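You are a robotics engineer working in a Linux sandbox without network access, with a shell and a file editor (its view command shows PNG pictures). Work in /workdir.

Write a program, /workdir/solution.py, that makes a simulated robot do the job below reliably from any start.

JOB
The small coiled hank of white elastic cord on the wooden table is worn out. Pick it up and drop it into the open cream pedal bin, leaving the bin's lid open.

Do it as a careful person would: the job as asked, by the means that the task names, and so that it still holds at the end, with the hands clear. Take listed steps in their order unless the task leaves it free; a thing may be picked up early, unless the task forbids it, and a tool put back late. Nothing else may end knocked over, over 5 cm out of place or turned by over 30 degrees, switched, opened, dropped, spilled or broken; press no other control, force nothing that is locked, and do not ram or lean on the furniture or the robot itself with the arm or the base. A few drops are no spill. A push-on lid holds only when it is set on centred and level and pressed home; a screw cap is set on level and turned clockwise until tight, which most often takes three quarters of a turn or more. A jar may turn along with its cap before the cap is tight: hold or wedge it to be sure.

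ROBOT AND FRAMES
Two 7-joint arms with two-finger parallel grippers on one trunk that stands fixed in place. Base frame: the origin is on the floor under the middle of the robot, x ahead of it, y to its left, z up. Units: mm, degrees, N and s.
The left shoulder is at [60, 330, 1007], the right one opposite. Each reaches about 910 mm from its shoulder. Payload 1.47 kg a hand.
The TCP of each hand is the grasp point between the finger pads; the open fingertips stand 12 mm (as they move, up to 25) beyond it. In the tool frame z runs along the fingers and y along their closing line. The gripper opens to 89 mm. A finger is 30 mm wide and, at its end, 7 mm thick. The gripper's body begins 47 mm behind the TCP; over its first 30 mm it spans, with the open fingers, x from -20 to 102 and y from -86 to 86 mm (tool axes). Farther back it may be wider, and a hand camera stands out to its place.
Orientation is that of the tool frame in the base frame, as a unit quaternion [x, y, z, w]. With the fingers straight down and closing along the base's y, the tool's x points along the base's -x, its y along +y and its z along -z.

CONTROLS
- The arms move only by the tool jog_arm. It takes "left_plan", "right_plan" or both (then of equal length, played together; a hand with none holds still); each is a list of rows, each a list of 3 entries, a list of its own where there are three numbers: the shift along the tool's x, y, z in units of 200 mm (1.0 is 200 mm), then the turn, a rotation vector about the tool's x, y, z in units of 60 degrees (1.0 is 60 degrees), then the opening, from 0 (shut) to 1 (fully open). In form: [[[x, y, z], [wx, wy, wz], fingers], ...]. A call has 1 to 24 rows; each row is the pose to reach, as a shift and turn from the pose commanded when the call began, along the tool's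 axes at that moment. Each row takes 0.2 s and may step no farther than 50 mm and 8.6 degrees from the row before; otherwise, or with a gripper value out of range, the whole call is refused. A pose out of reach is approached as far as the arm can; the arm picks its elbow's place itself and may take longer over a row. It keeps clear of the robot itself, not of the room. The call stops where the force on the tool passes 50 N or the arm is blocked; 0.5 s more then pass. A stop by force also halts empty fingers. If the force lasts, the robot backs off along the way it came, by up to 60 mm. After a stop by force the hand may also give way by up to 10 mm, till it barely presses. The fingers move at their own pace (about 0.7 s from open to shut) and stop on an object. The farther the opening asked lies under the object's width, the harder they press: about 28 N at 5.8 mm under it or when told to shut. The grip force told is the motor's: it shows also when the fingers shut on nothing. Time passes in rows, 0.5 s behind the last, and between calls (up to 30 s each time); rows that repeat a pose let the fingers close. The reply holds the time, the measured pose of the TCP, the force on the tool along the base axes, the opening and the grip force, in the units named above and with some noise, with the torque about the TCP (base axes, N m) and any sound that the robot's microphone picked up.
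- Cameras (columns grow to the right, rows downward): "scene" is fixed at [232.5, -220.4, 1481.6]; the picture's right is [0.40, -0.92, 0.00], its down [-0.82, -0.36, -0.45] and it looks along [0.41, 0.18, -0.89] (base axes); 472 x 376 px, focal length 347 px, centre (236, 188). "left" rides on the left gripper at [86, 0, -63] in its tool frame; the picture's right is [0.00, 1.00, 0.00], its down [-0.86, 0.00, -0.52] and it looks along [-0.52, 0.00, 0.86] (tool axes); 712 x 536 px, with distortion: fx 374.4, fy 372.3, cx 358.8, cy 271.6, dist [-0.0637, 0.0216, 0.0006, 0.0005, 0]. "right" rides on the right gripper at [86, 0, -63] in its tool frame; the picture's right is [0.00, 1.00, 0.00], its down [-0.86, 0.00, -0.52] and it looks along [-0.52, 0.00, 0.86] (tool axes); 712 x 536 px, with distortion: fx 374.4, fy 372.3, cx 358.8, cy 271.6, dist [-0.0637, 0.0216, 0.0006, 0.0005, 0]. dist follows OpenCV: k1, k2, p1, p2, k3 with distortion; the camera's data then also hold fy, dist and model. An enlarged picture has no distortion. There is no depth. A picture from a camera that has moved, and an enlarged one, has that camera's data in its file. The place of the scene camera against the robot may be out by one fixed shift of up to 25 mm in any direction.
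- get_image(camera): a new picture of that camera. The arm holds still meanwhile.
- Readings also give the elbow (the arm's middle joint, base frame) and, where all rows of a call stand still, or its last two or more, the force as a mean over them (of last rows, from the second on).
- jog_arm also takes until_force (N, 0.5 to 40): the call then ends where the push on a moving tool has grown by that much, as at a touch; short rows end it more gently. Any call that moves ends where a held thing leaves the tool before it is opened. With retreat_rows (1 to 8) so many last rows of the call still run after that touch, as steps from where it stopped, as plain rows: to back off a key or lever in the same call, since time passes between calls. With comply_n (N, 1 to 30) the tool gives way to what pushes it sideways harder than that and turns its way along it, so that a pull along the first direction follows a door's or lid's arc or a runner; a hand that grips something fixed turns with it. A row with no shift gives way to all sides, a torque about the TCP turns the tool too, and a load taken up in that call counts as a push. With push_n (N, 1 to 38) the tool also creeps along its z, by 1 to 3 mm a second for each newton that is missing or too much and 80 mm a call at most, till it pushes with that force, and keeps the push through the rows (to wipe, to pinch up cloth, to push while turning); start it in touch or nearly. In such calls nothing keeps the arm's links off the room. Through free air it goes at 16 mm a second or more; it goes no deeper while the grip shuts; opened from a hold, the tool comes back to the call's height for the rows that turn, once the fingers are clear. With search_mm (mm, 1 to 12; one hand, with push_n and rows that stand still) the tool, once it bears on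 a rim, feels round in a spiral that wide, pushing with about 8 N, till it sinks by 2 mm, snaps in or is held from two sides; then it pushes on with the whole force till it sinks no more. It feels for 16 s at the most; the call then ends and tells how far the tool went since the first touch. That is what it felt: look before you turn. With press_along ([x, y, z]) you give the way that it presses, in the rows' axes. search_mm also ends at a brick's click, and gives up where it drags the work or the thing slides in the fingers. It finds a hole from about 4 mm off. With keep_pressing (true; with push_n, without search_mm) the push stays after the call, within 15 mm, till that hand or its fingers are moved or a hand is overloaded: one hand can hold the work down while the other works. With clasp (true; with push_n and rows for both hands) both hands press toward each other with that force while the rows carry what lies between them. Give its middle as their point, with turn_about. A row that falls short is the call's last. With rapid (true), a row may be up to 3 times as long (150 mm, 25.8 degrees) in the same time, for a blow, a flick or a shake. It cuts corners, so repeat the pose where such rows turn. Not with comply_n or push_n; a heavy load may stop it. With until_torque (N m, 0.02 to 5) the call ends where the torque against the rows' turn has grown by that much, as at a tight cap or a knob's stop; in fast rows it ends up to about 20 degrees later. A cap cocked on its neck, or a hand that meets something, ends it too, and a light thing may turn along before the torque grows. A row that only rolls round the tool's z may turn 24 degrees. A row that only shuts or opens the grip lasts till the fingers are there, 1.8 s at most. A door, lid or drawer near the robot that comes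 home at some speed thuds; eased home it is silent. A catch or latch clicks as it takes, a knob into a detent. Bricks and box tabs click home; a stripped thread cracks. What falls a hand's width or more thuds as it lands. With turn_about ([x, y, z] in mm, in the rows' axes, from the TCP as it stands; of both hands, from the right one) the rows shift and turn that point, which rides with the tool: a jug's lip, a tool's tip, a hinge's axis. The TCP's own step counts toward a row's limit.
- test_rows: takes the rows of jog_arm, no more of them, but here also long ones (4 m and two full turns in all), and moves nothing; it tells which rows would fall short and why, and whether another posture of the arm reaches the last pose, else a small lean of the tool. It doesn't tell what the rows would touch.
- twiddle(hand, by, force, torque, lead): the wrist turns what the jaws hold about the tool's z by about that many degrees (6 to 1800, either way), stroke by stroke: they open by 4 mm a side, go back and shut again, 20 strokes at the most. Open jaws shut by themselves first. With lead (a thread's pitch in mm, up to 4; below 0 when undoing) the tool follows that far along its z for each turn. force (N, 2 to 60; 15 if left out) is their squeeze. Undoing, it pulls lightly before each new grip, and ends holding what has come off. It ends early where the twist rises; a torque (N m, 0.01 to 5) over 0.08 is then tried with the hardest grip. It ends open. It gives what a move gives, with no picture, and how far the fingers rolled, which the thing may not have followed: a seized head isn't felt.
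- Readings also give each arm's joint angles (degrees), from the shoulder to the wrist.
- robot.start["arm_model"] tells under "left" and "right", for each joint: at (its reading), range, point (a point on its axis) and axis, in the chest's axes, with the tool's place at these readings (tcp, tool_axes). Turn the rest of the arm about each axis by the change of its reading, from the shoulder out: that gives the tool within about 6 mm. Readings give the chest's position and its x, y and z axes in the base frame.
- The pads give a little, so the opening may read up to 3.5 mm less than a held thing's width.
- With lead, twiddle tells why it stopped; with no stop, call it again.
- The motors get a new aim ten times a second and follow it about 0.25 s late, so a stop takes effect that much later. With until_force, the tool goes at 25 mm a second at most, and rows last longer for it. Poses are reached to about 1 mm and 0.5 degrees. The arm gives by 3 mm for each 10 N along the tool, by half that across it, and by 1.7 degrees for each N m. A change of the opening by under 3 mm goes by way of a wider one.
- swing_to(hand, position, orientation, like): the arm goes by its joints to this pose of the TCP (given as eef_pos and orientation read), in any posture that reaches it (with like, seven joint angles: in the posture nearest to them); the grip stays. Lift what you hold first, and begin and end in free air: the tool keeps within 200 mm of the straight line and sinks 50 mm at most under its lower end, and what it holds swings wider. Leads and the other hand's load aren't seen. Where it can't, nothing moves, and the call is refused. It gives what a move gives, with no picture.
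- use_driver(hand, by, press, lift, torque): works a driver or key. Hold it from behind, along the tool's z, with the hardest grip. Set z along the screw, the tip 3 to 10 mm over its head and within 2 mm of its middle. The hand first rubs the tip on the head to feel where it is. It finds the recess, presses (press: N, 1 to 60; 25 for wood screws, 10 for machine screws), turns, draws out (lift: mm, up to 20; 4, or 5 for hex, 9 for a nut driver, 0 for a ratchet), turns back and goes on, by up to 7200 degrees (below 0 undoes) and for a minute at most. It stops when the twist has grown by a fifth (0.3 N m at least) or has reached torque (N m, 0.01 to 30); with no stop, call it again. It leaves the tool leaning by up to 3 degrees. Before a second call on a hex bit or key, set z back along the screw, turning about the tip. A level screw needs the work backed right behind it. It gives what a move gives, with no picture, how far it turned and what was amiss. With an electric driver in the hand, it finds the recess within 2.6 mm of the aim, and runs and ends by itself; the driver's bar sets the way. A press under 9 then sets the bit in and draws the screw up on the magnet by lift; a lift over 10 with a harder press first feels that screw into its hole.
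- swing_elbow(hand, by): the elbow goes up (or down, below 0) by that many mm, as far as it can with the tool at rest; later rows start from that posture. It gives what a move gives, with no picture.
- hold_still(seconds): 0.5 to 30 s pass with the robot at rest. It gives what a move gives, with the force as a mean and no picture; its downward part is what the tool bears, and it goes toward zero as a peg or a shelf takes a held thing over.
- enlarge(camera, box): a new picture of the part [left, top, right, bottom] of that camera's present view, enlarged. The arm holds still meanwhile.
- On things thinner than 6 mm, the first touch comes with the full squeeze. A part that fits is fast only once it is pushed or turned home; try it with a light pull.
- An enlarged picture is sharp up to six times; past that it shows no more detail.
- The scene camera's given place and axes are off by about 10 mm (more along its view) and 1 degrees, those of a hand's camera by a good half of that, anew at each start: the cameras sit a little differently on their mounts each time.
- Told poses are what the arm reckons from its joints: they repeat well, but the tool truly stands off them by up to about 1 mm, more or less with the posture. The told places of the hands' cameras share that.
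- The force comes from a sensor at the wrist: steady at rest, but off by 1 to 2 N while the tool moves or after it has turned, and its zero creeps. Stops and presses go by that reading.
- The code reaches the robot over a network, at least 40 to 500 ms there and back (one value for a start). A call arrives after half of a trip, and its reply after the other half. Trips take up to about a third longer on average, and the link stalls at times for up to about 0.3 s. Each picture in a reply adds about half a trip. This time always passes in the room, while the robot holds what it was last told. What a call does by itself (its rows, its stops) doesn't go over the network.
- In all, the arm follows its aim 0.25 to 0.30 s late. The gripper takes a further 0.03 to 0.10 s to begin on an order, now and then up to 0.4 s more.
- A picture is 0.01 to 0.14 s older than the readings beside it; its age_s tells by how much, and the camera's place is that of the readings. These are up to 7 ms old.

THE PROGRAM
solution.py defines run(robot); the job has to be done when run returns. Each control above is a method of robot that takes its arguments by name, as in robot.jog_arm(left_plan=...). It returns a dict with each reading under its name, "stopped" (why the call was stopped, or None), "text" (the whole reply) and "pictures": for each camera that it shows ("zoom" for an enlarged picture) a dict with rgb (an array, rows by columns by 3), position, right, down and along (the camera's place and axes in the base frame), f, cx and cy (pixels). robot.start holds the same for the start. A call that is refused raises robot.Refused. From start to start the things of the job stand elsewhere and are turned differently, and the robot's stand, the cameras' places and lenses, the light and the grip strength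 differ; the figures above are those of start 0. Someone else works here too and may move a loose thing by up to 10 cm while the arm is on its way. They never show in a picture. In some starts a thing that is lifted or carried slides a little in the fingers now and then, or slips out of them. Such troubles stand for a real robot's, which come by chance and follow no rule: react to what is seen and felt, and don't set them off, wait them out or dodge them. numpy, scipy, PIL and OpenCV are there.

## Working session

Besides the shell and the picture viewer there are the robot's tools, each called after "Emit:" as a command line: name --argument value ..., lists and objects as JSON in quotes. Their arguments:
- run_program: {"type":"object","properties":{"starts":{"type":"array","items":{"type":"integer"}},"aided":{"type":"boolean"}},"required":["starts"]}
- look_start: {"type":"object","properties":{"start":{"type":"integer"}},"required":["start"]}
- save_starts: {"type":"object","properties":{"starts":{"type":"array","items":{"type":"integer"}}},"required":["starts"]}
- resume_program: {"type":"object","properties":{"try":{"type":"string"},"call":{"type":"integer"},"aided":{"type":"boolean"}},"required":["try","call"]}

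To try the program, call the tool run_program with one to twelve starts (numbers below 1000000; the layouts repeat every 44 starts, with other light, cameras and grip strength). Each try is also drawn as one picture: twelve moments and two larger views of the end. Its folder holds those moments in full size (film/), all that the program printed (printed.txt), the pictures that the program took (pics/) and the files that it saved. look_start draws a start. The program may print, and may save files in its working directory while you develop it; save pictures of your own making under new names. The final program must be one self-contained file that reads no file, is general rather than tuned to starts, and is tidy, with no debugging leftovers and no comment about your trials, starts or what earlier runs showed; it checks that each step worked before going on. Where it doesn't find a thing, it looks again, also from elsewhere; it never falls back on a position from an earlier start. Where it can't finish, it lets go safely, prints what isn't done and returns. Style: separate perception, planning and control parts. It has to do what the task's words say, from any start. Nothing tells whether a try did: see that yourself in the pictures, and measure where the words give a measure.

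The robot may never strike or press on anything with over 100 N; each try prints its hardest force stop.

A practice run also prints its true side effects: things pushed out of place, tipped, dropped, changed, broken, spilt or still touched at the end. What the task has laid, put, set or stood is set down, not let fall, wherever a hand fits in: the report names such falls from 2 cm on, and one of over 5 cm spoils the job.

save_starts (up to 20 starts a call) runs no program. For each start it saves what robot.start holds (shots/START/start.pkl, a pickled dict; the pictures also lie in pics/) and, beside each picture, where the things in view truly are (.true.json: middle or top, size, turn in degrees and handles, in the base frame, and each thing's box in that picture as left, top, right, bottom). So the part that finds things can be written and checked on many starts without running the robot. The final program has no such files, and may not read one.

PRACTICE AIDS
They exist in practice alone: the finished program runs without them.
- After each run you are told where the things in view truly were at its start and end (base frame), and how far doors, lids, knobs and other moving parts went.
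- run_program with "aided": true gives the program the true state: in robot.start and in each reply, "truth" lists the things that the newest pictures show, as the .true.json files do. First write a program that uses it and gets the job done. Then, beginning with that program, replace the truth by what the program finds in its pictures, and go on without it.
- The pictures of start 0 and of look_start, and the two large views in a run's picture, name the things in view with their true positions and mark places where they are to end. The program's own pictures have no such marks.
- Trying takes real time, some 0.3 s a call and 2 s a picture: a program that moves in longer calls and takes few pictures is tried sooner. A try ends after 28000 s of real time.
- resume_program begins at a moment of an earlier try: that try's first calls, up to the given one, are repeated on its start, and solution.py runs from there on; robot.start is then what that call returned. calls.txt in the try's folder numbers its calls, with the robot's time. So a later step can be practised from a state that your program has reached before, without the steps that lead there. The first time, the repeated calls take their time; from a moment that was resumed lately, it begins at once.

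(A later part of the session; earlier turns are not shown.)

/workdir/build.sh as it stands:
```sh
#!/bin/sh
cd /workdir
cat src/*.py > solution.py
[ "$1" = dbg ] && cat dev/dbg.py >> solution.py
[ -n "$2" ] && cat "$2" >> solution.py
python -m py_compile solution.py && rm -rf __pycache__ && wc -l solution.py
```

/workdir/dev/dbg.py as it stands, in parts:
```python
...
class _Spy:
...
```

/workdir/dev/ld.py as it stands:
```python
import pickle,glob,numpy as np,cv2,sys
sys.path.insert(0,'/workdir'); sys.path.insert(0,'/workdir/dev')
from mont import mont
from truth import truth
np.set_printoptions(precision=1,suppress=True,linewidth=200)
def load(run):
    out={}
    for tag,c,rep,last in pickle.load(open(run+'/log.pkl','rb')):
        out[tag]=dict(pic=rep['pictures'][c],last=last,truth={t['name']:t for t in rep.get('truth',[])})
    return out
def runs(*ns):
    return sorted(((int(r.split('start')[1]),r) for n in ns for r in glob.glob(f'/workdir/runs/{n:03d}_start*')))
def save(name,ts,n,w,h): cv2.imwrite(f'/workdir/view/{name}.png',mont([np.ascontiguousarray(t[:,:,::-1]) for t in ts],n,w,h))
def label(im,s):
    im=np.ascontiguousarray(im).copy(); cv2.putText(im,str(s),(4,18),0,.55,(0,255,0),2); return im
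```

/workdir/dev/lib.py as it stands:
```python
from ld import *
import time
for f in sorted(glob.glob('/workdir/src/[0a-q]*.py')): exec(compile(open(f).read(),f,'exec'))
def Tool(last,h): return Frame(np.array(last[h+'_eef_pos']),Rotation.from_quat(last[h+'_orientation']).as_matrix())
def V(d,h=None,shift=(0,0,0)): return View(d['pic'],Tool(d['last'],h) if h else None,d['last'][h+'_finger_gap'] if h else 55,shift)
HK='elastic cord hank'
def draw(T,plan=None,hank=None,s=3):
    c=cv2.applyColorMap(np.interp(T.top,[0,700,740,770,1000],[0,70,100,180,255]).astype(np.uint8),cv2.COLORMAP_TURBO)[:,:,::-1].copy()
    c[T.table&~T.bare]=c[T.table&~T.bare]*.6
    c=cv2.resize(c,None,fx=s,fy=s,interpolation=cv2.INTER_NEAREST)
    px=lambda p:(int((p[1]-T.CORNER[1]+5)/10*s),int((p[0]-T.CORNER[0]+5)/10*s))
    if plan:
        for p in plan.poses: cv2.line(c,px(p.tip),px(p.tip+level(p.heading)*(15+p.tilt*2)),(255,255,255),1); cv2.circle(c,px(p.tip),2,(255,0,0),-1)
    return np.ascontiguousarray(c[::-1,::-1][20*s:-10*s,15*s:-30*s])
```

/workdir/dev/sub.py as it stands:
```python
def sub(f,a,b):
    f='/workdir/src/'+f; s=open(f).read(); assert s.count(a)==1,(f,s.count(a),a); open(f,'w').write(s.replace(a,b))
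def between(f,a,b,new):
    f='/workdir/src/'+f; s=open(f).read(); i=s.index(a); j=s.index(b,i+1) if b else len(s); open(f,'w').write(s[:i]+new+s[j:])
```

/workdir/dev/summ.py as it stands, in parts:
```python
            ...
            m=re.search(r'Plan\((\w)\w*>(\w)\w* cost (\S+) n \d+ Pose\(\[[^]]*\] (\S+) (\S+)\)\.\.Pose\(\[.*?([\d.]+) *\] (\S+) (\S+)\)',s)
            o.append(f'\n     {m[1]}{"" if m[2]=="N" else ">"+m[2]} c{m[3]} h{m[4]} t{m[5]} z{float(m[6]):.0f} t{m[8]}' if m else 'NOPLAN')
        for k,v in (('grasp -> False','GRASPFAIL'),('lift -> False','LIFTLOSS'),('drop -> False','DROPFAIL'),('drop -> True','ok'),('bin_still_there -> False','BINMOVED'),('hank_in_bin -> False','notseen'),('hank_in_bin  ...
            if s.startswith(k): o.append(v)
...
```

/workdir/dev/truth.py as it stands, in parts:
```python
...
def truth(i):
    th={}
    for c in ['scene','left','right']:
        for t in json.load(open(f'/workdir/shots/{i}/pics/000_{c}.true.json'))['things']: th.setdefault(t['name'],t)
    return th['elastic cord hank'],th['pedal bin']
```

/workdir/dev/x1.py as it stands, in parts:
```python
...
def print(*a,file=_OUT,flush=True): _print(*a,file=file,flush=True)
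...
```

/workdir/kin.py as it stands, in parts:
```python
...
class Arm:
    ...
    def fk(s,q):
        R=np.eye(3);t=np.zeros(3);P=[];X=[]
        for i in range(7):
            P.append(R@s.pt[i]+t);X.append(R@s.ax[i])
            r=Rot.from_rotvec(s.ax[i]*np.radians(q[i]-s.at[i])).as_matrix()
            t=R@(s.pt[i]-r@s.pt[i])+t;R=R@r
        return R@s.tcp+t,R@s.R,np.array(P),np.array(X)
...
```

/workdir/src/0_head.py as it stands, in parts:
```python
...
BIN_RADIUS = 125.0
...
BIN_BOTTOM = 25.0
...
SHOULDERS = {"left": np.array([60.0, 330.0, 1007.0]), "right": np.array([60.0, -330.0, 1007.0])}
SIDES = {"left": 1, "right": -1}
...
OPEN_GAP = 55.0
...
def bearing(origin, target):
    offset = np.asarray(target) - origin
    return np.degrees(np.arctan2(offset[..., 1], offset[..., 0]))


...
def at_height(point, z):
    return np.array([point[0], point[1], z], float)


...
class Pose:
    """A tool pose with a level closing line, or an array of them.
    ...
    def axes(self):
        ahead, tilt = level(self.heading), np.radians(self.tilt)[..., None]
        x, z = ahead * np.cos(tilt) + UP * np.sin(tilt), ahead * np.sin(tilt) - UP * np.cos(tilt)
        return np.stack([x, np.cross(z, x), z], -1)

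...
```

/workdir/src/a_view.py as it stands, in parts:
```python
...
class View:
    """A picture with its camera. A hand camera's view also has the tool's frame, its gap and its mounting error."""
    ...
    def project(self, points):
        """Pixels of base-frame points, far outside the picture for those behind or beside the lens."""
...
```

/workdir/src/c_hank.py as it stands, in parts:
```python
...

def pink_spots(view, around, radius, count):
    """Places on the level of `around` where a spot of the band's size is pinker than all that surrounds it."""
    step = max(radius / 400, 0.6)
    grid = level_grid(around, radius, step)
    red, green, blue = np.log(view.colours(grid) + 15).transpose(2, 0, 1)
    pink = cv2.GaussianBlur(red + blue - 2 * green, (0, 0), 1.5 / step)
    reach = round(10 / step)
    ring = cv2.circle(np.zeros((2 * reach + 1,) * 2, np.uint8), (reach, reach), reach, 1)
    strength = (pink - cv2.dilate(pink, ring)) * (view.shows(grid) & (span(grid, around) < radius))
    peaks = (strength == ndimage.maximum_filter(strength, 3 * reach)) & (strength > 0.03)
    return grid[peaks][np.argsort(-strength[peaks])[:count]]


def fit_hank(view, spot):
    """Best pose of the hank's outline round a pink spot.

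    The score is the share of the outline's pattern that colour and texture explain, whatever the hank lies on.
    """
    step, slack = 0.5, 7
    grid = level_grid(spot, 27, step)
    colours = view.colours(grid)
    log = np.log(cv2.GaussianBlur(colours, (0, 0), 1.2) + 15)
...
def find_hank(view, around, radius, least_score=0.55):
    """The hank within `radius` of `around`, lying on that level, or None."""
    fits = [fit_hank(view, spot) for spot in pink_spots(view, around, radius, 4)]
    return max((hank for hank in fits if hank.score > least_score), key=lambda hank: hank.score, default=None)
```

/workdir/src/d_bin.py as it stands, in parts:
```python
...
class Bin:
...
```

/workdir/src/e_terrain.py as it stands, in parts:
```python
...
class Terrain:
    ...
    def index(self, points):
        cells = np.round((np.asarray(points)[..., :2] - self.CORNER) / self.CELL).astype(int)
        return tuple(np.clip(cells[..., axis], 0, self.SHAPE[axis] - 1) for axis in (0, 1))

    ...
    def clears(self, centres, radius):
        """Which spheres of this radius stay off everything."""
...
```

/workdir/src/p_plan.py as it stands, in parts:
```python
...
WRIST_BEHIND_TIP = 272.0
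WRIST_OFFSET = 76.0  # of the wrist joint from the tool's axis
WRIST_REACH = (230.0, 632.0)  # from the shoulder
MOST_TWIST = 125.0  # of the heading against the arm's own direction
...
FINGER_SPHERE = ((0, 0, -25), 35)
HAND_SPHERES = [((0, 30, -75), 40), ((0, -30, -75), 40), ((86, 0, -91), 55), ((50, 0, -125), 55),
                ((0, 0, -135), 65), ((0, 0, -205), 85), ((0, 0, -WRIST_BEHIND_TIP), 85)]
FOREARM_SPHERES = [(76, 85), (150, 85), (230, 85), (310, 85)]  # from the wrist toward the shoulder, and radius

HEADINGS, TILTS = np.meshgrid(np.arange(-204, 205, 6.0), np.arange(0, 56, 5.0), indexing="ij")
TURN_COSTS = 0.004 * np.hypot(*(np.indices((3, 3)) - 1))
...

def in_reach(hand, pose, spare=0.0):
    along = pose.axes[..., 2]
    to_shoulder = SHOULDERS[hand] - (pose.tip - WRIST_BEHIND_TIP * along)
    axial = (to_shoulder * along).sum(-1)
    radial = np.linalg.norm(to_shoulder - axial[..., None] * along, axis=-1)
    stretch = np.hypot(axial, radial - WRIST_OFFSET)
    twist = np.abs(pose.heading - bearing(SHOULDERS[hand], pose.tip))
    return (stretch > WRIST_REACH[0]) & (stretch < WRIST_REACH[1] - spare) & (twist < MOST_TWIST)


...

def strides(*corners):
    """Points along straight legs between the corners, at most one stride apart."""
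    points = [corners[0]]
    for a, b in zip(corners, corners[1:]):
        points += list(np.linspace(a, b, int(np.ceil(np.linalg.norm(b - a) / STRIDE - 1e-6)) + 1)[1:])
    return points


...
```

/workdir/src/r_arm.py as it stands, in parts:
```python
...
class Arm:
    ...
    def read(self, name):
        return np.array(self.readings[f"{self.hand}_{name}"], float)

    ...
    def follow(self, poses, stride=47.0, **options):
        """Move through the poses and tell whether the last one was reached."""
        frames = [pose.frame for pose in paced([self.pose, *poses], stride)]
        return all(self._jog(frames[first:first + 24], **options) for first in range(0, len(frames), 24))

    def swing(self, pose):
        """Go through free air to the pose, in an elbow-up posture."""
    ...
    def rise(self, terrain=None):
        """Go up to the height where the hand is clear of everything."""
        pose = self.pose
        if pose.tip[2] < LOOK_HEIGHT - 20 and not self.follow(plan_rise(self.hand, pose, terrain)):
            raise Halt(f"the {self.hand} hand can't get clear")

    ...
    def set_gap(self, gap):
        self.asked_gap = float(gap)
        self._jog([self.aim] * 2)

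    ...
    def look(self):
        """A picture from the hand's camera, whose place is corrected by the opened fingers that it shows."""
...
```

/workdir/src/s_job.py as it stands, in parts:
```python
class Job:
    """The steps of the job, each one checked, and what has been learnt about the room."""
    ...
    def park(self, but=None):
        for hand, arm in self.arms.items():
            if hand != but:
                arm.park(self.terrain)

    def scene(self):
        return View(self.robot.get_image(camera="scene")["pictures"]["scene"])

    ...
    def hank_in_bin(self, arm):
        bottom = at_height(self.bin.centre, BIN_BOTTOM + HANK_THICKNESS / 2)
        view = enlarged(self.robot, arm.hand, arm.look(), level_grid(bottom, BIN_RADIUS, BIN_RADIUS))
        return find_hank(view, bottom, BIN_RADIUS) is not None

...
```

View /workdir/runs/030_start3/film.png

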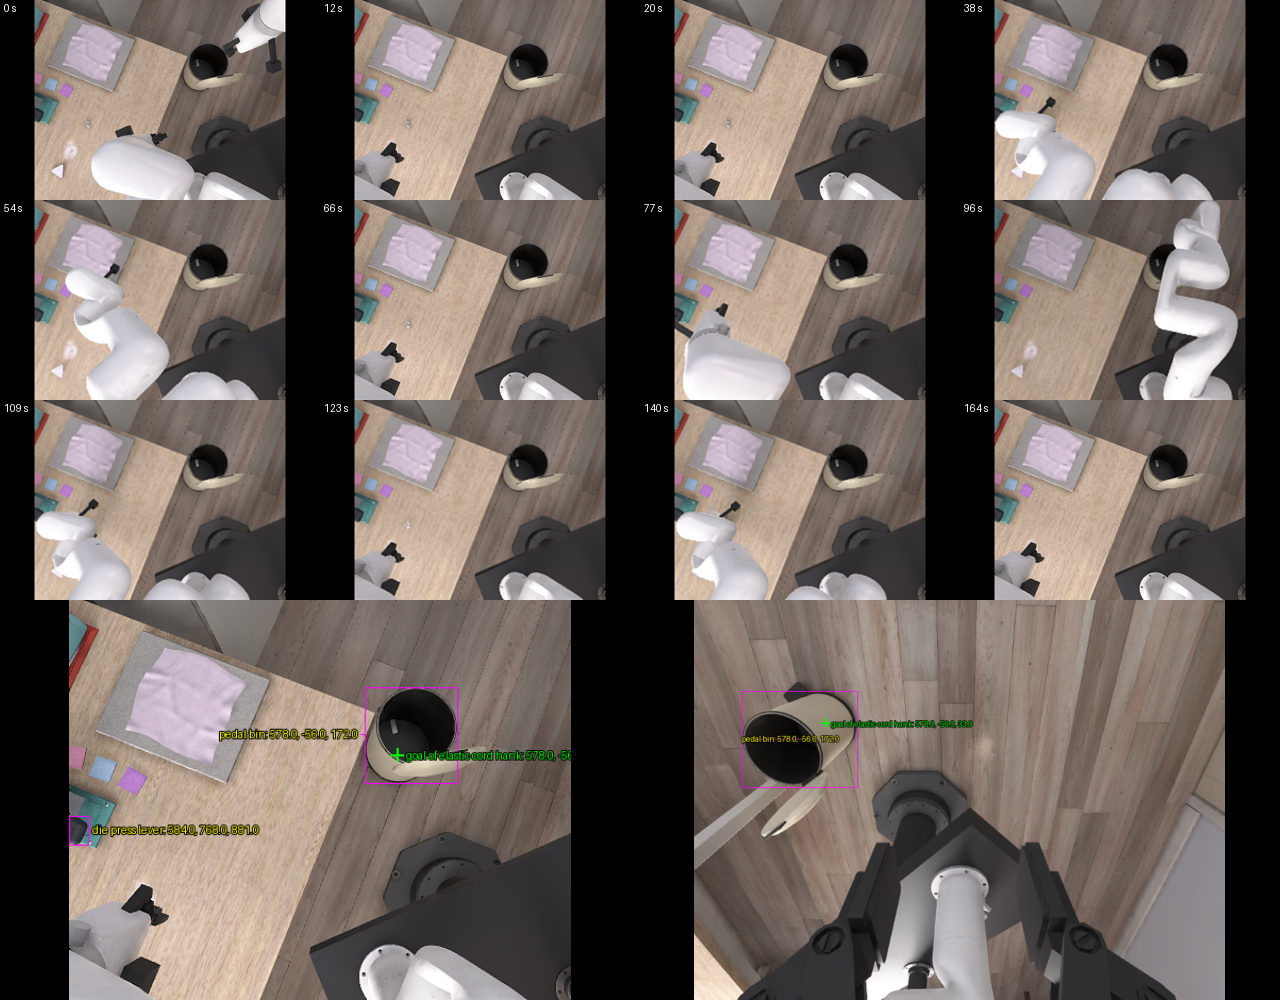

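```bash
cd /workdir && grep -B3 -A3 "blocked" runs/030_start3/trace.txt | cut -c1-330; cat kin.py; python - <<'E'
import pickle,numpy as np
np.set_printoptions(precision=2,suppress=True,linewidth=200)
s=pickle.load(open('shots/3/start.pkl','rb'))
m=s['arm_model']['left']
print(m)
L=pickle.load(open('runs/030_start3/log.pkl','rb'))
print(L[-1][4]['text'])
E
```

```text
    #34 get_image {'camera': 'left'} 
    bin_mouths([574. -56. 345.], 150, 0.4) -> [[582. -56. 345.]]
  bin_still_there -> True
    #35 t49.0 jog_arm left n7 [571.2, -53.5, 421.0] ask 24.6 gap 25.3 gf 2.5 F [0.0, 0.1, -0.1] el [294. 174. 909.] stopped in row 7 (left hand): the arm was blocked (hand on something o ['the left wrist leant on something, up to 55 N', 'stops so far: 1']
  follow(left, [7: ..Pose([574. -56. 380.] -54 15)]) -> False
  holds(left) -> True
    #36 t54.5 jog_arm left n24 [534.2, 504.7, 812.0] ask 24.6 gap 25.3 gf 2.1 F [0.4, -0.1, -0.1] el [ 203.  364. 1266.]  ['the left wrist leant on something, up to 37 N', 'hardest press of base, trunk or arm so far: 36 N', 'stops so far: 1']
--
    #64 get_image {'camera': 'left'} 
    bin_mouths([574. -52. 345.], 150, 0.4) -> [[582. -56. 345.]]
  bin_still_there -> True
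    #65 t98.3 jog_arm left n7 [571.6, -45.7, 409.3] ask 24.0 gap 24.4 gf 2.8 F [0.0, 0.2, -0.3] el [296. 187. 896.] stopped in row 7 (left hand): the arm was blocked (hand on something o ['the left wrist leant on something, up to 24 N', 'hardest press of base, trunk or arm so far: 36 N', 'stops so far: 2']
  follow(left, [7: ..Pose([574. -52. 380.] -60 15)]) -> False
  holds(left) -> True
    #66 t103.8 jog_arm left n24 [541.1, 500.3, 814.4] ask 24.0 gap 24.4 gf 2.3 F [0.4, -0.2, 0.1] el [ 202.  376. 1265.]  ['the left wrist leant on something, up to 11 N', 'hardest press of base, trunk or arm so far: 36 N', 'stops so far: 2']
import numpy as np, pickle
from scipy.spatial.transform import Rotation as Rot
class Arm:
    def __init__(s,start,hand):
        m=start['arm_model'][hand]
        A=np.array(start['chest axes']).T; o=np.array(start['chest position'])
        s.at=np.array(m['at']); s.rng=np.array(m['range'])
        s.pt=np.array(m['point'])@A.T+o; s.ax=np.array(m['axis'])@A.T; s.ax/=np.linalg.norm(s.ax,axis=1)[:,None]
        s.tcp=A@np.array(m['tcp'])+o; s.R=Rot.from_matrix(A@np.array(m['tool_axes']).T).as_matrix()
    def fk(s,q):
        R=np.eye(3);t=np.zeros(3);P=[];X=[]
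        for i in range(7):
            P.append(R@s.pt[i]+t);X.append(R@s.ax[i])
            r=Rot.from_rotvec(s.ax[i]*np.radians(q[i]-s.at[i])).as_matrix()
            t=R@(s.pt[i]-r@s.pt[i])+t;R=R@r
        return R@s.tcp+t,R@s.R,np.array(P),np.array(X)
if __name__=='__main__':
    np.set_printoptions(precision=2,suppress=True)
    for i in (0,1,5):
      st=pickle.load(open(f'shots/{i}/start.pkl','rb'))
      for h in ('left','right'):
        a=Arm(st,h); p,R,P,X=a.fk(np.zeros(7)); print(h,p,'\n',R,'\n',np.hstack([P,X]))
        if i>0: break
    for i in range(30):
        st=pickle.load(open(f'shots/{i}/start.pkl','rb')); print(i,st['left_joint angles'],st['right_joint angles'],st['left_orientation'],st['right_orientation'])
{'at': [-45.53, -41.92, 16.26, 140.12, 10.93, 80.75, 144.98], 'range': [[-175.0, 175.0], [-116.0, 118.0], [-175.0, 175.0], [-3.0, 181.0], [-175.0, 175.0], [-95.0, 178.0], [-175.0, 175.0]], 'point': [[60.0, 330.0, 0.0], [60.0, 330.0, 0.0], [-77.1, 190.3, 218.0], [-40.4, 206.8, 251.7], [254.8, 395.9, 272.0], [254.8, 395.9, 272.0], [317.1, 439.6, 175.1]], 'axis': [[0.0, 0.0, -1.0], [-0.7136, 0.7006, 0.0], [0.468, 0.4767, -0.7441], [-0.539, 0.8212, 0.1871], [-0.8082, -0.5669, 0.1599], [-0.5743, 0.8187, -0.0001], [-0.0008, -0.0004, 1.0]], 'slides': [False, False, False, False, False, False, False], 'tcp': [317.2, 439.6, 25.3], 'tool_axes': [[-1.0, -0.0005, -0.0008], [-0.0005, 1.0, 0.0004], [0.0008, 0.0004, -1.0]]}
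time_s: 155.4
left_eef_pos: [565.3, -46.1, 403.5]
left_orientation: [0.831, -0.541, 0.109, 0.072]
left_force: [-0.1, 0.1, -0.3]
left_mean force: [0.06, 0.11, -0.21]
left_torque: [-0.01, -0.01, -0.01]
left_finger_gap: 54.7
left_grip_force: 0.0
left_joint angles: [25.5, 103.2, 15.2, 50.5, -14.9, 15.8, -31.7]
left_elbow: [301.0, 200.1, 891.1]
right_eef_pos: [330.6, -599.5, 1100.2]
right_orientation: [0.924, -0.383, 0.001, 0.0]
right_force: [0.6, -0.3, -0.5]
right_mean force: [0.43, -0.04, -0.43]
right_torque: [-0.03, 0.09, -0.05]
right_finger_gap: 54.7
right_grip_force: 0.1
right_joint angles: [-43.4, -18.5, -1.3, 113.8, -0.4, 84.5, 0.5]
right_elbow: [27.9, -300.9, 1302.1]
left joints allow a turn about the tool's z of: [160.0, -240.0]
chest position: [-0.2, 0.1, 1006.9]
chest axes: [[1.0, 0.0, 0.0], [0.0, 1.0, 0.0], [0.0, 0.0, 1.0]]
heard: thud
hardest press of base, trunk or arm so far: 36 N
stops so far: 2
```

```bash
cd /workdir && cat > dev/x2.py <<'E'


def run(robot):
    job=Job(_Spy(robot)); L,R=job.arms['left'],job.arms['right']
    for a in (L,R): a.set_gap(OPEN_GAP); a.rise()
    job.park()
    L.swing(Pose(np.array([520.,40,1000]),-35.,15.)); L.follow([Pose(np.array([520.,-60,680]),-40.,15.)])
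    job.scene()
    R.swing(Pose(np.array([330.,-640,1075]),-90.,-35.)); R.look()
    R.swing(Pose(np.array([640.,-560,1075]),-65.,-25.)); R.look()
    L.follow([Pose(np.array([520.,-60,1000]),-40.,15.)]); job.park()
    R.swing(Pose(np.array([520.,-100,1000]),30.,15.)); R.follow([Pose(np.array([520.,-100,800]),30.,15.)]); job.scene()
    L.swing(Pose(np.array([330.,540,1075]),90.,-40.)); L.look()
    pickle.dump(_LOG,open('log.pkl','wb'))
E
./build.sh dbg dev/x2.py
```

```text
1108 solution.py
```

Emit:
run_program --starts '[5]'

```text
start 5: the program ran to its end; ended at 40 s after 23 calls; force stops 0; side effects: none; picture: runs/031_start5/film.png
truly, at the start (base frame, mm): elastic cord hank middle [825.0, 250.0, 753.0], turned 1.0 degrees; pedal bin middle [373.0, -226.0, 172.0], turned -91.0 degrees
truly, at the end (base frame, mm): elastic cord hank middle [825.0, 250.0, 753.0], turned 1.0 degrees; pedal bin middle [373.0, -226.0, 172.0], turned -91.0 degrees; pedal bin lid middle [521.0, -229.0, 474.0], turned to 94.0 degrees (shut 0.0, open 94.0); cotton square middle [890.0, -64.0, 763.0], its own corners [[888.0, 81.0, 764.0], [751.0, -54.0, 763.0], [888.0, -196.0, 763.0], [1026.0, -60.0, 763.0]], 100% lying open; wool pressing mat middle [897.0, -65.0, 756.0], turned -135.0 degrees
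truly, parts that move: pedal bin lid turns from 0 (shut) to 94 (open) degrees: 94 at the start, 94 to 94 on the way, 94 at the end
```

```bash
cd /workdir/dev && cat > t9.py <<'E'
from lib import *
from kin import Arm as K
st=pickle.load(open('/workdir/shots/5/start.pkl','rb'))
L=pickle.load(open('/workdir/runs/031_start5/log.pkl','rb')); ts=[]
for j,(n,name,k,rep,last) in enumerate(L):
    v=View(rep['pictures'][k['camera']]); h='left' if j<3 else 'right'; s=712/v.size[0]
    im=cv2.resize(v.rgb,None,fx=s,fy=s,interpolation=cv2.INTER_CUBIC)
    p,R,P,X=K(st,h).fk(np.array(last[h+'_joint angles']))
    px=lambda q:tuple(int(a) for a in v.project(q)*s)
    tip=p+25.2*R[:,2]; w=tip-272*R[:,2]
    for a,b in ((P[3],P[5]),(P[5],P[6]),(P[6],p),(P[5]-100*X[5],P[5]+100*X[5])): cv2.line(im,px(a),px(b),(255,0,0),1)
    cv2.circle(im,px(P[5]+100*X[5]),4,(0,0,255),-1)
    t=(SHOULDERS[h]-w)/np.linalg.norm(SHOULDERS[h]-w)
    for c,r in [(tip+R@m,r) for m,r in HAND_SPHERES]+[(w+d*t,r) for d,r in FOREARM_SPHERES]:
        cv2.circle(im,px(c),int(r*v.focal[0]*s/((c-v.origin)@v.axes[2])),(0,200,0),1)
    ts.append(im[:536]); print(h,last[h+'_joint angles'],X[5])
save('a',ts,3,640,482)
E
python t9.py
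```

```text
left [34.8, 41.7, 4.8, 110.7, -11.6, 13.2, 8.8] [0.8 0.7 0. ]
left [34.8, 41.7, 4.7, 110.8, -11.6, 13.1, 8.8] [0.7 0.7 0. ]
left [34.8, 41.6, 4.7, 110.9, -11.6, 13.1, 8.8] [0.7 0.7 0. ]
right [23.9, 12.2, 2.4, 133.4, 0.9, 19.4, -4.4] [-0.4  0.9  0. ]
right [23.9, 12.2, 2.4, 133.5, 0.8, 19.3, -4.4] [-0.4  0.9  0. ]
```

View /workdir/view/a.png

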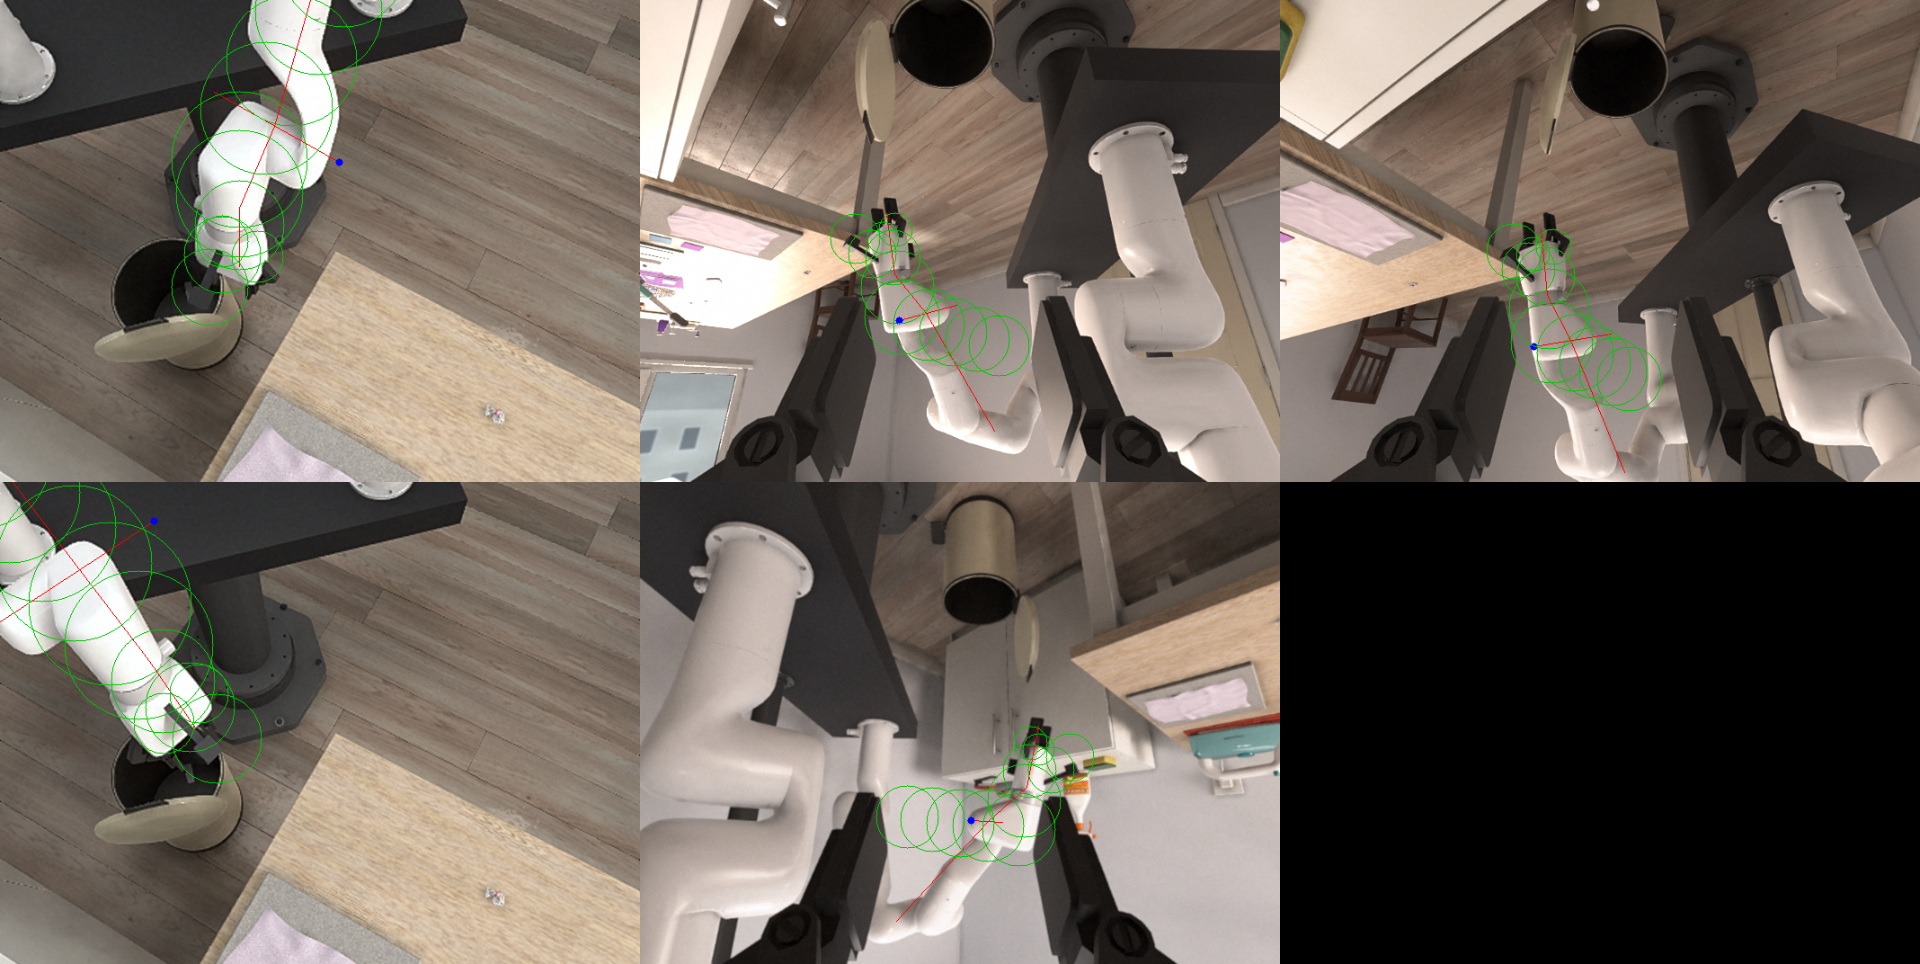

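```bash
cd /workdir/dev && python - <<'E'
from sub import *
between('p_plan.py','FOREARM_SPHERES','HEADINGS, TILTS','''WRIST_SPHERES = [(0, 0, 85), (0, 55, 75), (80, 55, 75), (80, 0, 85), (160, 25, 90), (240, 0, 90)]

''')
sub('p_plan.py','WRIST_SPHERES =','# Round wrist and forearm: middle from the wrist joint toward the shoulder and outward, and radius.\nWRIST_SPHERES =')
between('p_plan.py','def in_reach','def strides','''def unit(vectors):
    return vectors / np.linalg.norm(vectors, axis=-1, keepdims=True)


def wrist_joint(hand, pose):
    """Its place, and the direction along its axis in which the forearm bulges."""
    along = pose.axes[..., 2]
    behind = pose.tip - WRIST_BEHIND_TIP * along
    axis = unit(np.cross(along, SHOULDERS[hand] - behind))
    return behind + WRIST_OFFSET * np.cross(axis, along), SIDES[hand] * axis


def in_reach(hand, pose, spare=0.0):
    stretch = np.linalg.norm(wrist_joint(hand, pose)[0] - SHOULDERS[hand], axis=-1)
    twist = np.abs(pose.heading - bearing(SHOULDERS[hand], pose.tip))
    return (stretch > WRIST_REACH[0]) & (stretch < WRIST_REACH[1] - spare) & (twist < MOST_TWIST)


def in_the_clear(hand, pose, terrain, touching=False):
    """Whether hand and forearm stay off the room; `touching` leaves the fingers out."""
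    axes, (wrist, outward) = pose.axes, wrist_joint(hand, pose)
    inward = unit(SHOULDERS[hand] - wrist)
    spheres = [(pose.tip + axes @ middle, radius) for middle, radius in HAND_SPHERES + [FINGER_SPHERE] * (not touching)]
    spheres += [(wrist + back * inward + aside * outward, radius) for back, aside, radius in WRIST_SPHERES]
    return np.all([terrain.clears(centres, radius) for centres, radius in spheres], axis=0)


''')
E
cat > t10.py <<'E'
from lib import *
from kin import Arm as K
st=pickle.load(open('/workdir/shots/3/start.pkl','rb'))
p,R,P,X=K(st,'left').fk(np.array([25.5, 103.2, 15.2, 50.5, -14.9, 15.8, -31.7])); print(p,P[5],X[5])
b=Bin(np.array([581.,-58,345]),167.)
for pose in (Pose(np.array([570,-52,380.]),-66.,15.),Pose(np.array([574,-56,396.]),-54.,13.),Pose(np.array([574,-52,385.]),-60.,14.)):
    w,o=wrist_joint('left',pose); i=unit(SHOULDERS['left']-w); print(w,o,[int(np.linalg.norm(b.lid_edge-(w+a*i+c*o),axis=1).min()-r) for a,c,r in WRIST_SPHERES],[int(np.linalg.norm(b.lid_edge-(pose.tip+pose.axes@m),axis=1).min()-r) for m,r in HAND_SPHERES])
print(np.linalg.norm(b.lid_edge-P[5],axis=1).min())
E
python t10.py; cat > t11.py <<'E'
from lib import *
ts=[]
for n in sys.argv[1:]:
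  for i,r in runs(int(n)):
    for e in pickle.load(open(r+'/log.pkl','rb')):
        if e[1]=='enlarge' and e[2]['camera']!='scene': ts.append(label(cv2.resize(e[3]['pictures']['zoom']['rgb'],(400,300),interpolation=cv2.INTER_AREA),f'{i} #{e[0]} {e[3]["pictures"]["zoom"]["rgb"].shape[1]}'))
save('a',ts,5,400,300)
E
python t11.py 30
```

```text
[564.5 -46.6 403.4] [477.8  53.2 625.2] [ 0.6  0.8 -0.1]
[474.1  44.3 627.6] [ 0.5  0.9 -0.2] [-34, 1, 47, 22, 95, 170] [115, 130, 133, 113, 73, 19, 23]
[474.4  32.  645.2] [ 0.5  0.8 -0.1] [-22, 13, 56, 30, 102, 175] [116, 133, 147, 115, 70, 20, 30]
[475.5  39.9 633.2] [ 0.5  0.9 -0.1] [-30, 6, 50, 24, 96, 170] [117, 131, 143, 116, 74, 21, 26]
53.5570358646608
```

View /workdir/view/a.png

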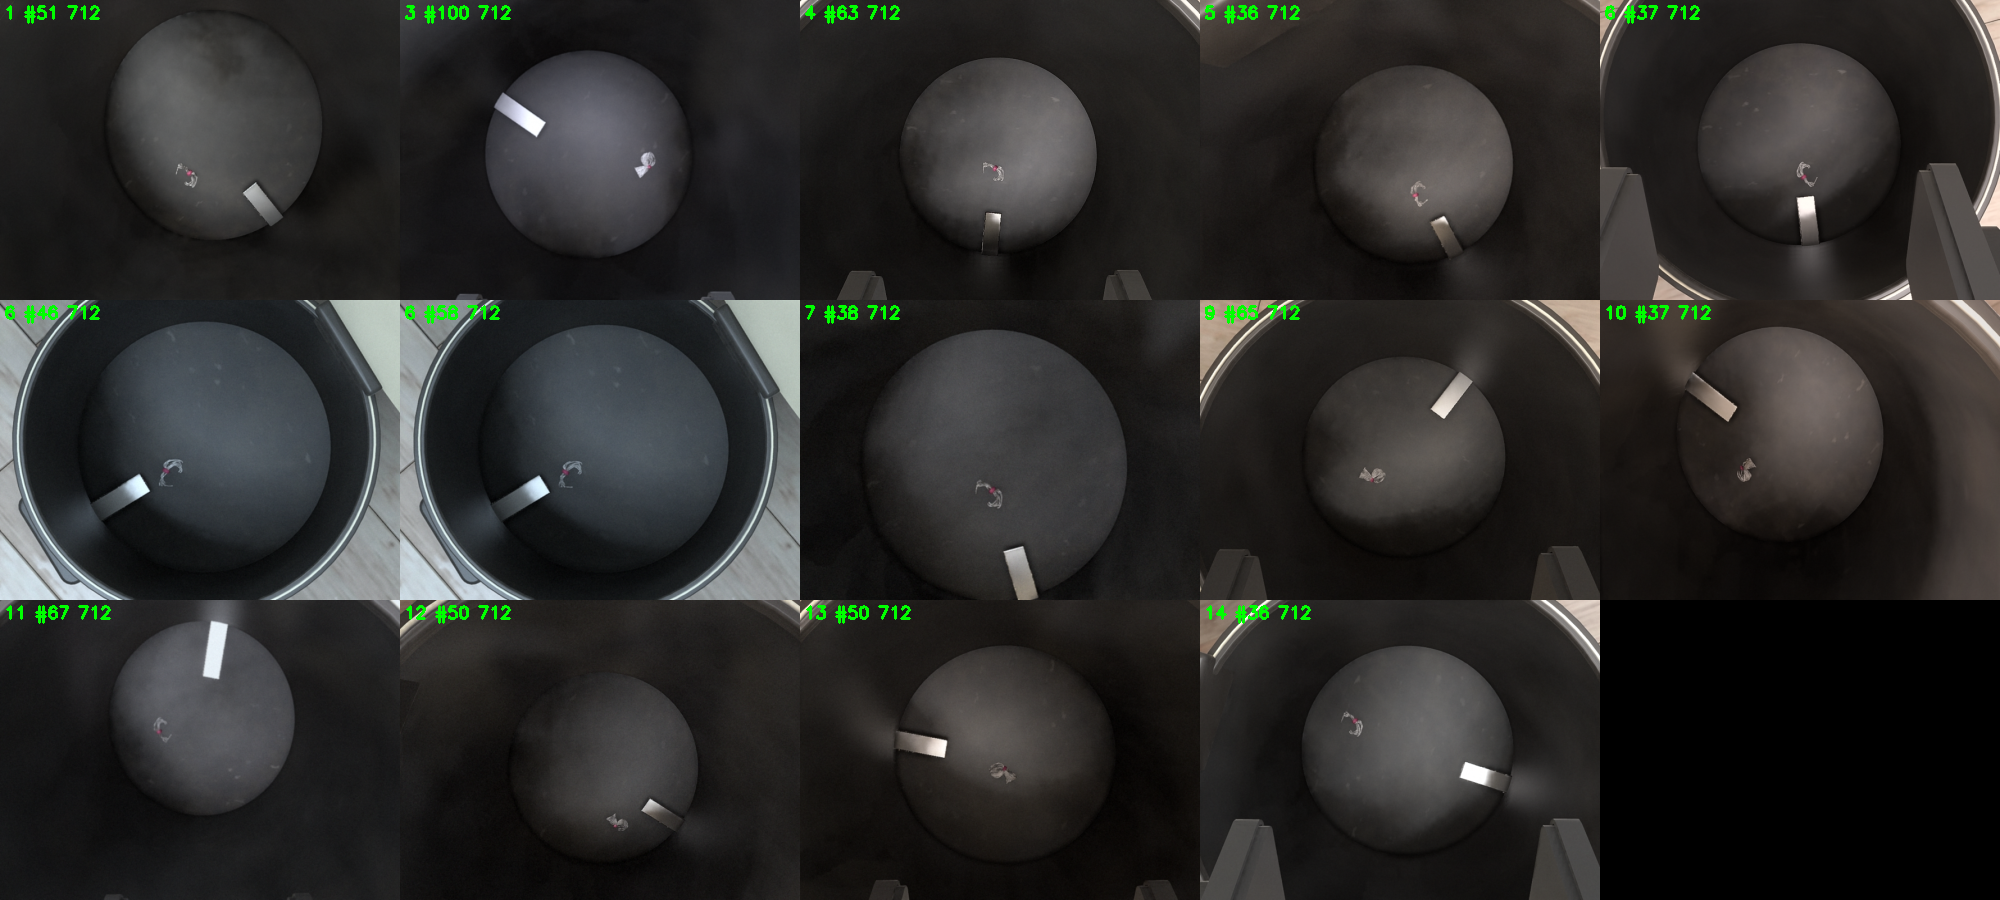

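```bash
cd /workdir/dev && cat > t12.py <<'E'
from lib import *
import lib,inspect
src=open('/workdir/src/c_hank.py').read(); src=src[src.index('def pink_spots'):src.index('def fit_hank')].replace('return grid[peaks][np.argsort(-strength[peaks])[:count]]','o=np.argsort(-strength[peaks])[:count]; return grid[peaks][o],strength[peaks][o]').replace('pink_spots','ps').replace('> 0.03','> 0.01')
exec(src)
for n in sys.argv[1:]:
  for i,r in runs(int(n)):
    B=np.array(truth(i%44)[1]['centre']); B[2]=28.5
    for e in pickle.load(open(r+'/log.pkl','rb')):
        if e[1]=='enlarge' and e[2]['camera']!='scene':
            v=View(e[3]['pictures']['zoom']); P,S=ps(v,B,125,3); print(i,[f'{s:.2f}/{fit_hank(v,p).score:.2f}' for p,s in zip(P,S)])
E
python t12.py 27 30; cd ..; grep -vE "mounting|get_image|follow" runs/030_start4/trace.txt | grep -A8 "^drop(" | cut -c1-200 | head -12;  grep -B3 -A8 "held thing" runs/030_start11/trace.txt | cut -c1-200; for s in 1 9 12 13; do grep -B12 "grasp -> False" runs/030_start$s/trace.txt | grep -E "find_hank|touch_down|^grasp\(" | cut -c1-150; echo; done
```

```text
0 ['0.63/0.65', '0.02/0.23', '0.01/0.31']
2 ['0.46/0.76', '0.04/0.13', '0.02/0.14']
8 ['0.58/0.62', '0.03/0.30', '0.03/0.15']
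1 ['0.67/0.56', '0.02/0.23', '0.02/0.30']
3 ['0.35/0.76', '0.02/0.29', '0.02/0.18']
4 ['0.66/0.58', '0.04/0.23', '0.03/0.20']
5 ['0.62/0.60', '0.04/0.26', '0.03/0.21']
6 ['0.65/0.41', '0.02/0.22', '0.02/0.47']
6 ['0.65/0.39', '0.03/0.27', '0.03/0.06']
6 ['0.68/0.32', '0.05/0.36', '0.04/0.23']
7 ['0.65/0.58', '0.03/0.15', '0.03/0.26']
9 ['0.49/0.79', '0.02/0.27', '0.02/0.25']
10 ['0.53/0.79', '0.03/0.17', '0.02/0.17']
11 ['0.58/0.60', '0.03/0.14', '0.03/0.16']
12 ['0.45/0.71', '0.06/0.17', '0.05/0.20']
13 ['0.48/0.81', '0.03/0.13', '0.03/0.16']
14 ['0.61/0.61', '0.03/0.27', '0.02/0.16']
drop(left, [19: ..Pose([ 506.  -184.   421.5] -24 20)]) ...
    #32 t49.1 jog_arm left n12 [497.3, -181.0, 694.6] ask 24.7 gap 24.0 gf 0.1 F [0.7, -0.7, 0.1] el [ 214.  113. 1141.]  
    #33 t50.2 jog_arm left n2 [497.4, -180.3, 692.8] ask 24.7 gap 24.0 gf 0.1 F [0.0, -0.1, 0.1] el [ 214.  113. 1140.]  
  holds(left) -> False
    #34 t51.3 jog_arm left n2 [497.4, -180.2, 692.7] ask 24.7 gap 24.0 gf 0.1 F [0.2, -0.1, 0.1] el [ 214.  113. 1140.]  
  holds(left) -> False
  #35 t52.7 jog_arm left n2 [497.4, -180.2, 692.7] ask 55.0 gap 54.8 gf 0.1 F [-0.1, -0.1, -0.1] el [ 214.  113. 1140.]  
drop -> False
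look_for_hank(left, [762.5  86.3 753.1], True) ...
--
drop(left, [19: ..Pose([ 506.  -184.   421.3] -36 20)]) ...
    #58 t87.5 jog_arm left n12 [500.0, -180.1, 693.1] ask 25.0 gap 25.2 gf 1.1 F [0.0, -0.3, 0.2] el [ 237.  129. 1136.]  
    #56 t83.1 jog_arm right n2 [601.5, -8.6, 774.9] ask 25.3 gap 26.4 gf 3.6 F [-0.1, 1.1, 2.4] el [ 268. -209. 1182.]  
    #57 t84.8 jog_arm right n2 [602.4, -10.1, 774.9] ask 25.8 gap 25.6 gf 0.1 F [-0.2, -0.8, 2.6] el [ 269. -209. 1181.]  
    #58 t85.8 jog_arm right n2 [602.4, -10.1, 774.9] ask 25.2 gap 25.6 gf 0.0 F [-0.2, -0.7, 2.7] el [ 269. -209. 1181.]  
    #59 t87.8 jog_arm right n2 [600.9, -8.7, 774.9] ask 24.6 gap 26.8 gf 0.0 F [0.0, -0.2, 0.0] el [ 268. -209. 1182.] stopped in row 2 (right hand): the held thing left the tool; the comma 
    #60 t88.8 jog_arm right n2 [600.8, -8.7, 775.0] ask 24.0 gap 25.2 gf 2.2 F [-0.2, 0.2, 0.5] el [ 268. -209. 1182.]  
  pinch(right, 26.6) -> True
grasp -> True
lift(right) ...
    #61 t90.5 jog_arm right n1 [601.0, -8.8, 819.6] ask 24.0 gap 25.2 gf 2.2 F [0.2, 0.1, 0.0] el [ 257. -216. 1198.]  
  follow(right, [Pose([600.9  -8.7 794.7] 54 -0)]) -> True
  holds(right) -> True
lift -> True
grasp(left, Hank([677.  311.3 751.2] yaw -128 side 1 sc 0.82), Pose([677.  311.3 792.7] 24 35)) ...
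  find_hank([677.  311.3 751.2], 40) -> None

  find_hank([746.8 156.5 746.7], 400) -> Hank([746.3 158.3 746.7] yaw 166 side 1 sc 0.81)
  find_hank([746.3 158.3 754.9], 60) -> Hank([746.  157.8 754.9] yaw 166 side 1 sc 0.82)
grasp(left, Hank([746.  157.8 754.9] yaw 166 side 1 sc 0.82), Pose([746.  157.8 796.4] -42 5)) ...
  find_hank([746.  157.8 754.9], 40) -> None

  find_hank([819.6 287.9 752.6], 40) -> Hank([821.  286.2 752.6] yaw -8 side 1 sc 0.78)
  touch_down(left, Pose([827.1 281.1 754.6] -42 20)) -> 750.1
  find_hank([821.  286.2 753.6], 40) -> None

grasp(right, Hank([761.2  60.2 753.8] yaw 98 side 1 sc 0.82), Pose([761.2  60.2 795.3] 60 30)) ...
  find_hank([761.2  60.2 753.8], 40) -> None
```

```bash
cd /workdir/dev && python - <<'E'
from sub import *
sub('c_hank.py','def pink_spots(view, around, radius, count):','def pink_spots(view, around, radius, count, least_strength=0.03):')
sub('c_hank.py','(strength > 0.03)','(strength > least_strength)')
sub('s_job.py','''        bottom = at_height(self.bin.centre, BIN_BOTTOM''','''        """Whether the hank's band shows on the bin's bottom."""
        bottom = at_height(self.bin.centre, BIN_BOTTOM''')
sub('s_job.py','return find_hank(view, bottom, BIN_RADIUS) is not None','return len(pink_spots(view, bottom, BIN_RADIUS, 1, least_strength=0.18)) > 0')
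sub('p_plan.py','[(0, 0, 85), (0, 55, 75)','[(0, 0, 90), (0, 55, 80)')
s=open('summ.py').read()
s=s.replace("""o.append(f'\\n     {m[1]}""","""o.append(f'\\n     '+','.join(x.split('.')[0] for x in re.search(r'Hank\\(\\[([^]]*)',s)[1].split())+f' {m[1]}""").replace("t{m[8]}'","t{m[8][:-1]}'")
s=s.replace("        prev=s","        if 'leant' in s: o.append('LEANT:'+s[s.index('leant')-20:][:60])\n        prev=s")
open('summ.py','w').write(s)
E
cd .. && ./build.sh dbg; python dev/summ.py 30 | grep -A1 GRASPFAIL
```

```text
1103 solution.py
     677,311,751 l>r c2.09 h24 t35 z793 t35 GRASPFAIL 
     647,228,750 r c1.39 h24 t30 z380 t0 pinch 24.7/1.5 (sc 0.60) seen ok
--
     746,157,754 l c0.86 h-42 t5 z505 t30 GRASPFAIL 
     838,187,751 l c1.31 h-18 t25 z504 t30 pinch 25.2/1.3 (sc 0.80) seen ok
--
     819,287,752 l c0.45 h-42 t20 z380 t10 GRASPFAIL 
     840,238,750 l c1.07 h-48 t30 z380 t10 pinch 25.2/2.4 (sc 0.71) seen ok
--
     761,60,753 r c1.59 h60 t30 z422 t15 GRASPFAIL 
     690,29,747 r c0.38 h12 t5 z421 t20 pinch 24.7/1.2 (sc 0.80) seen ok
```

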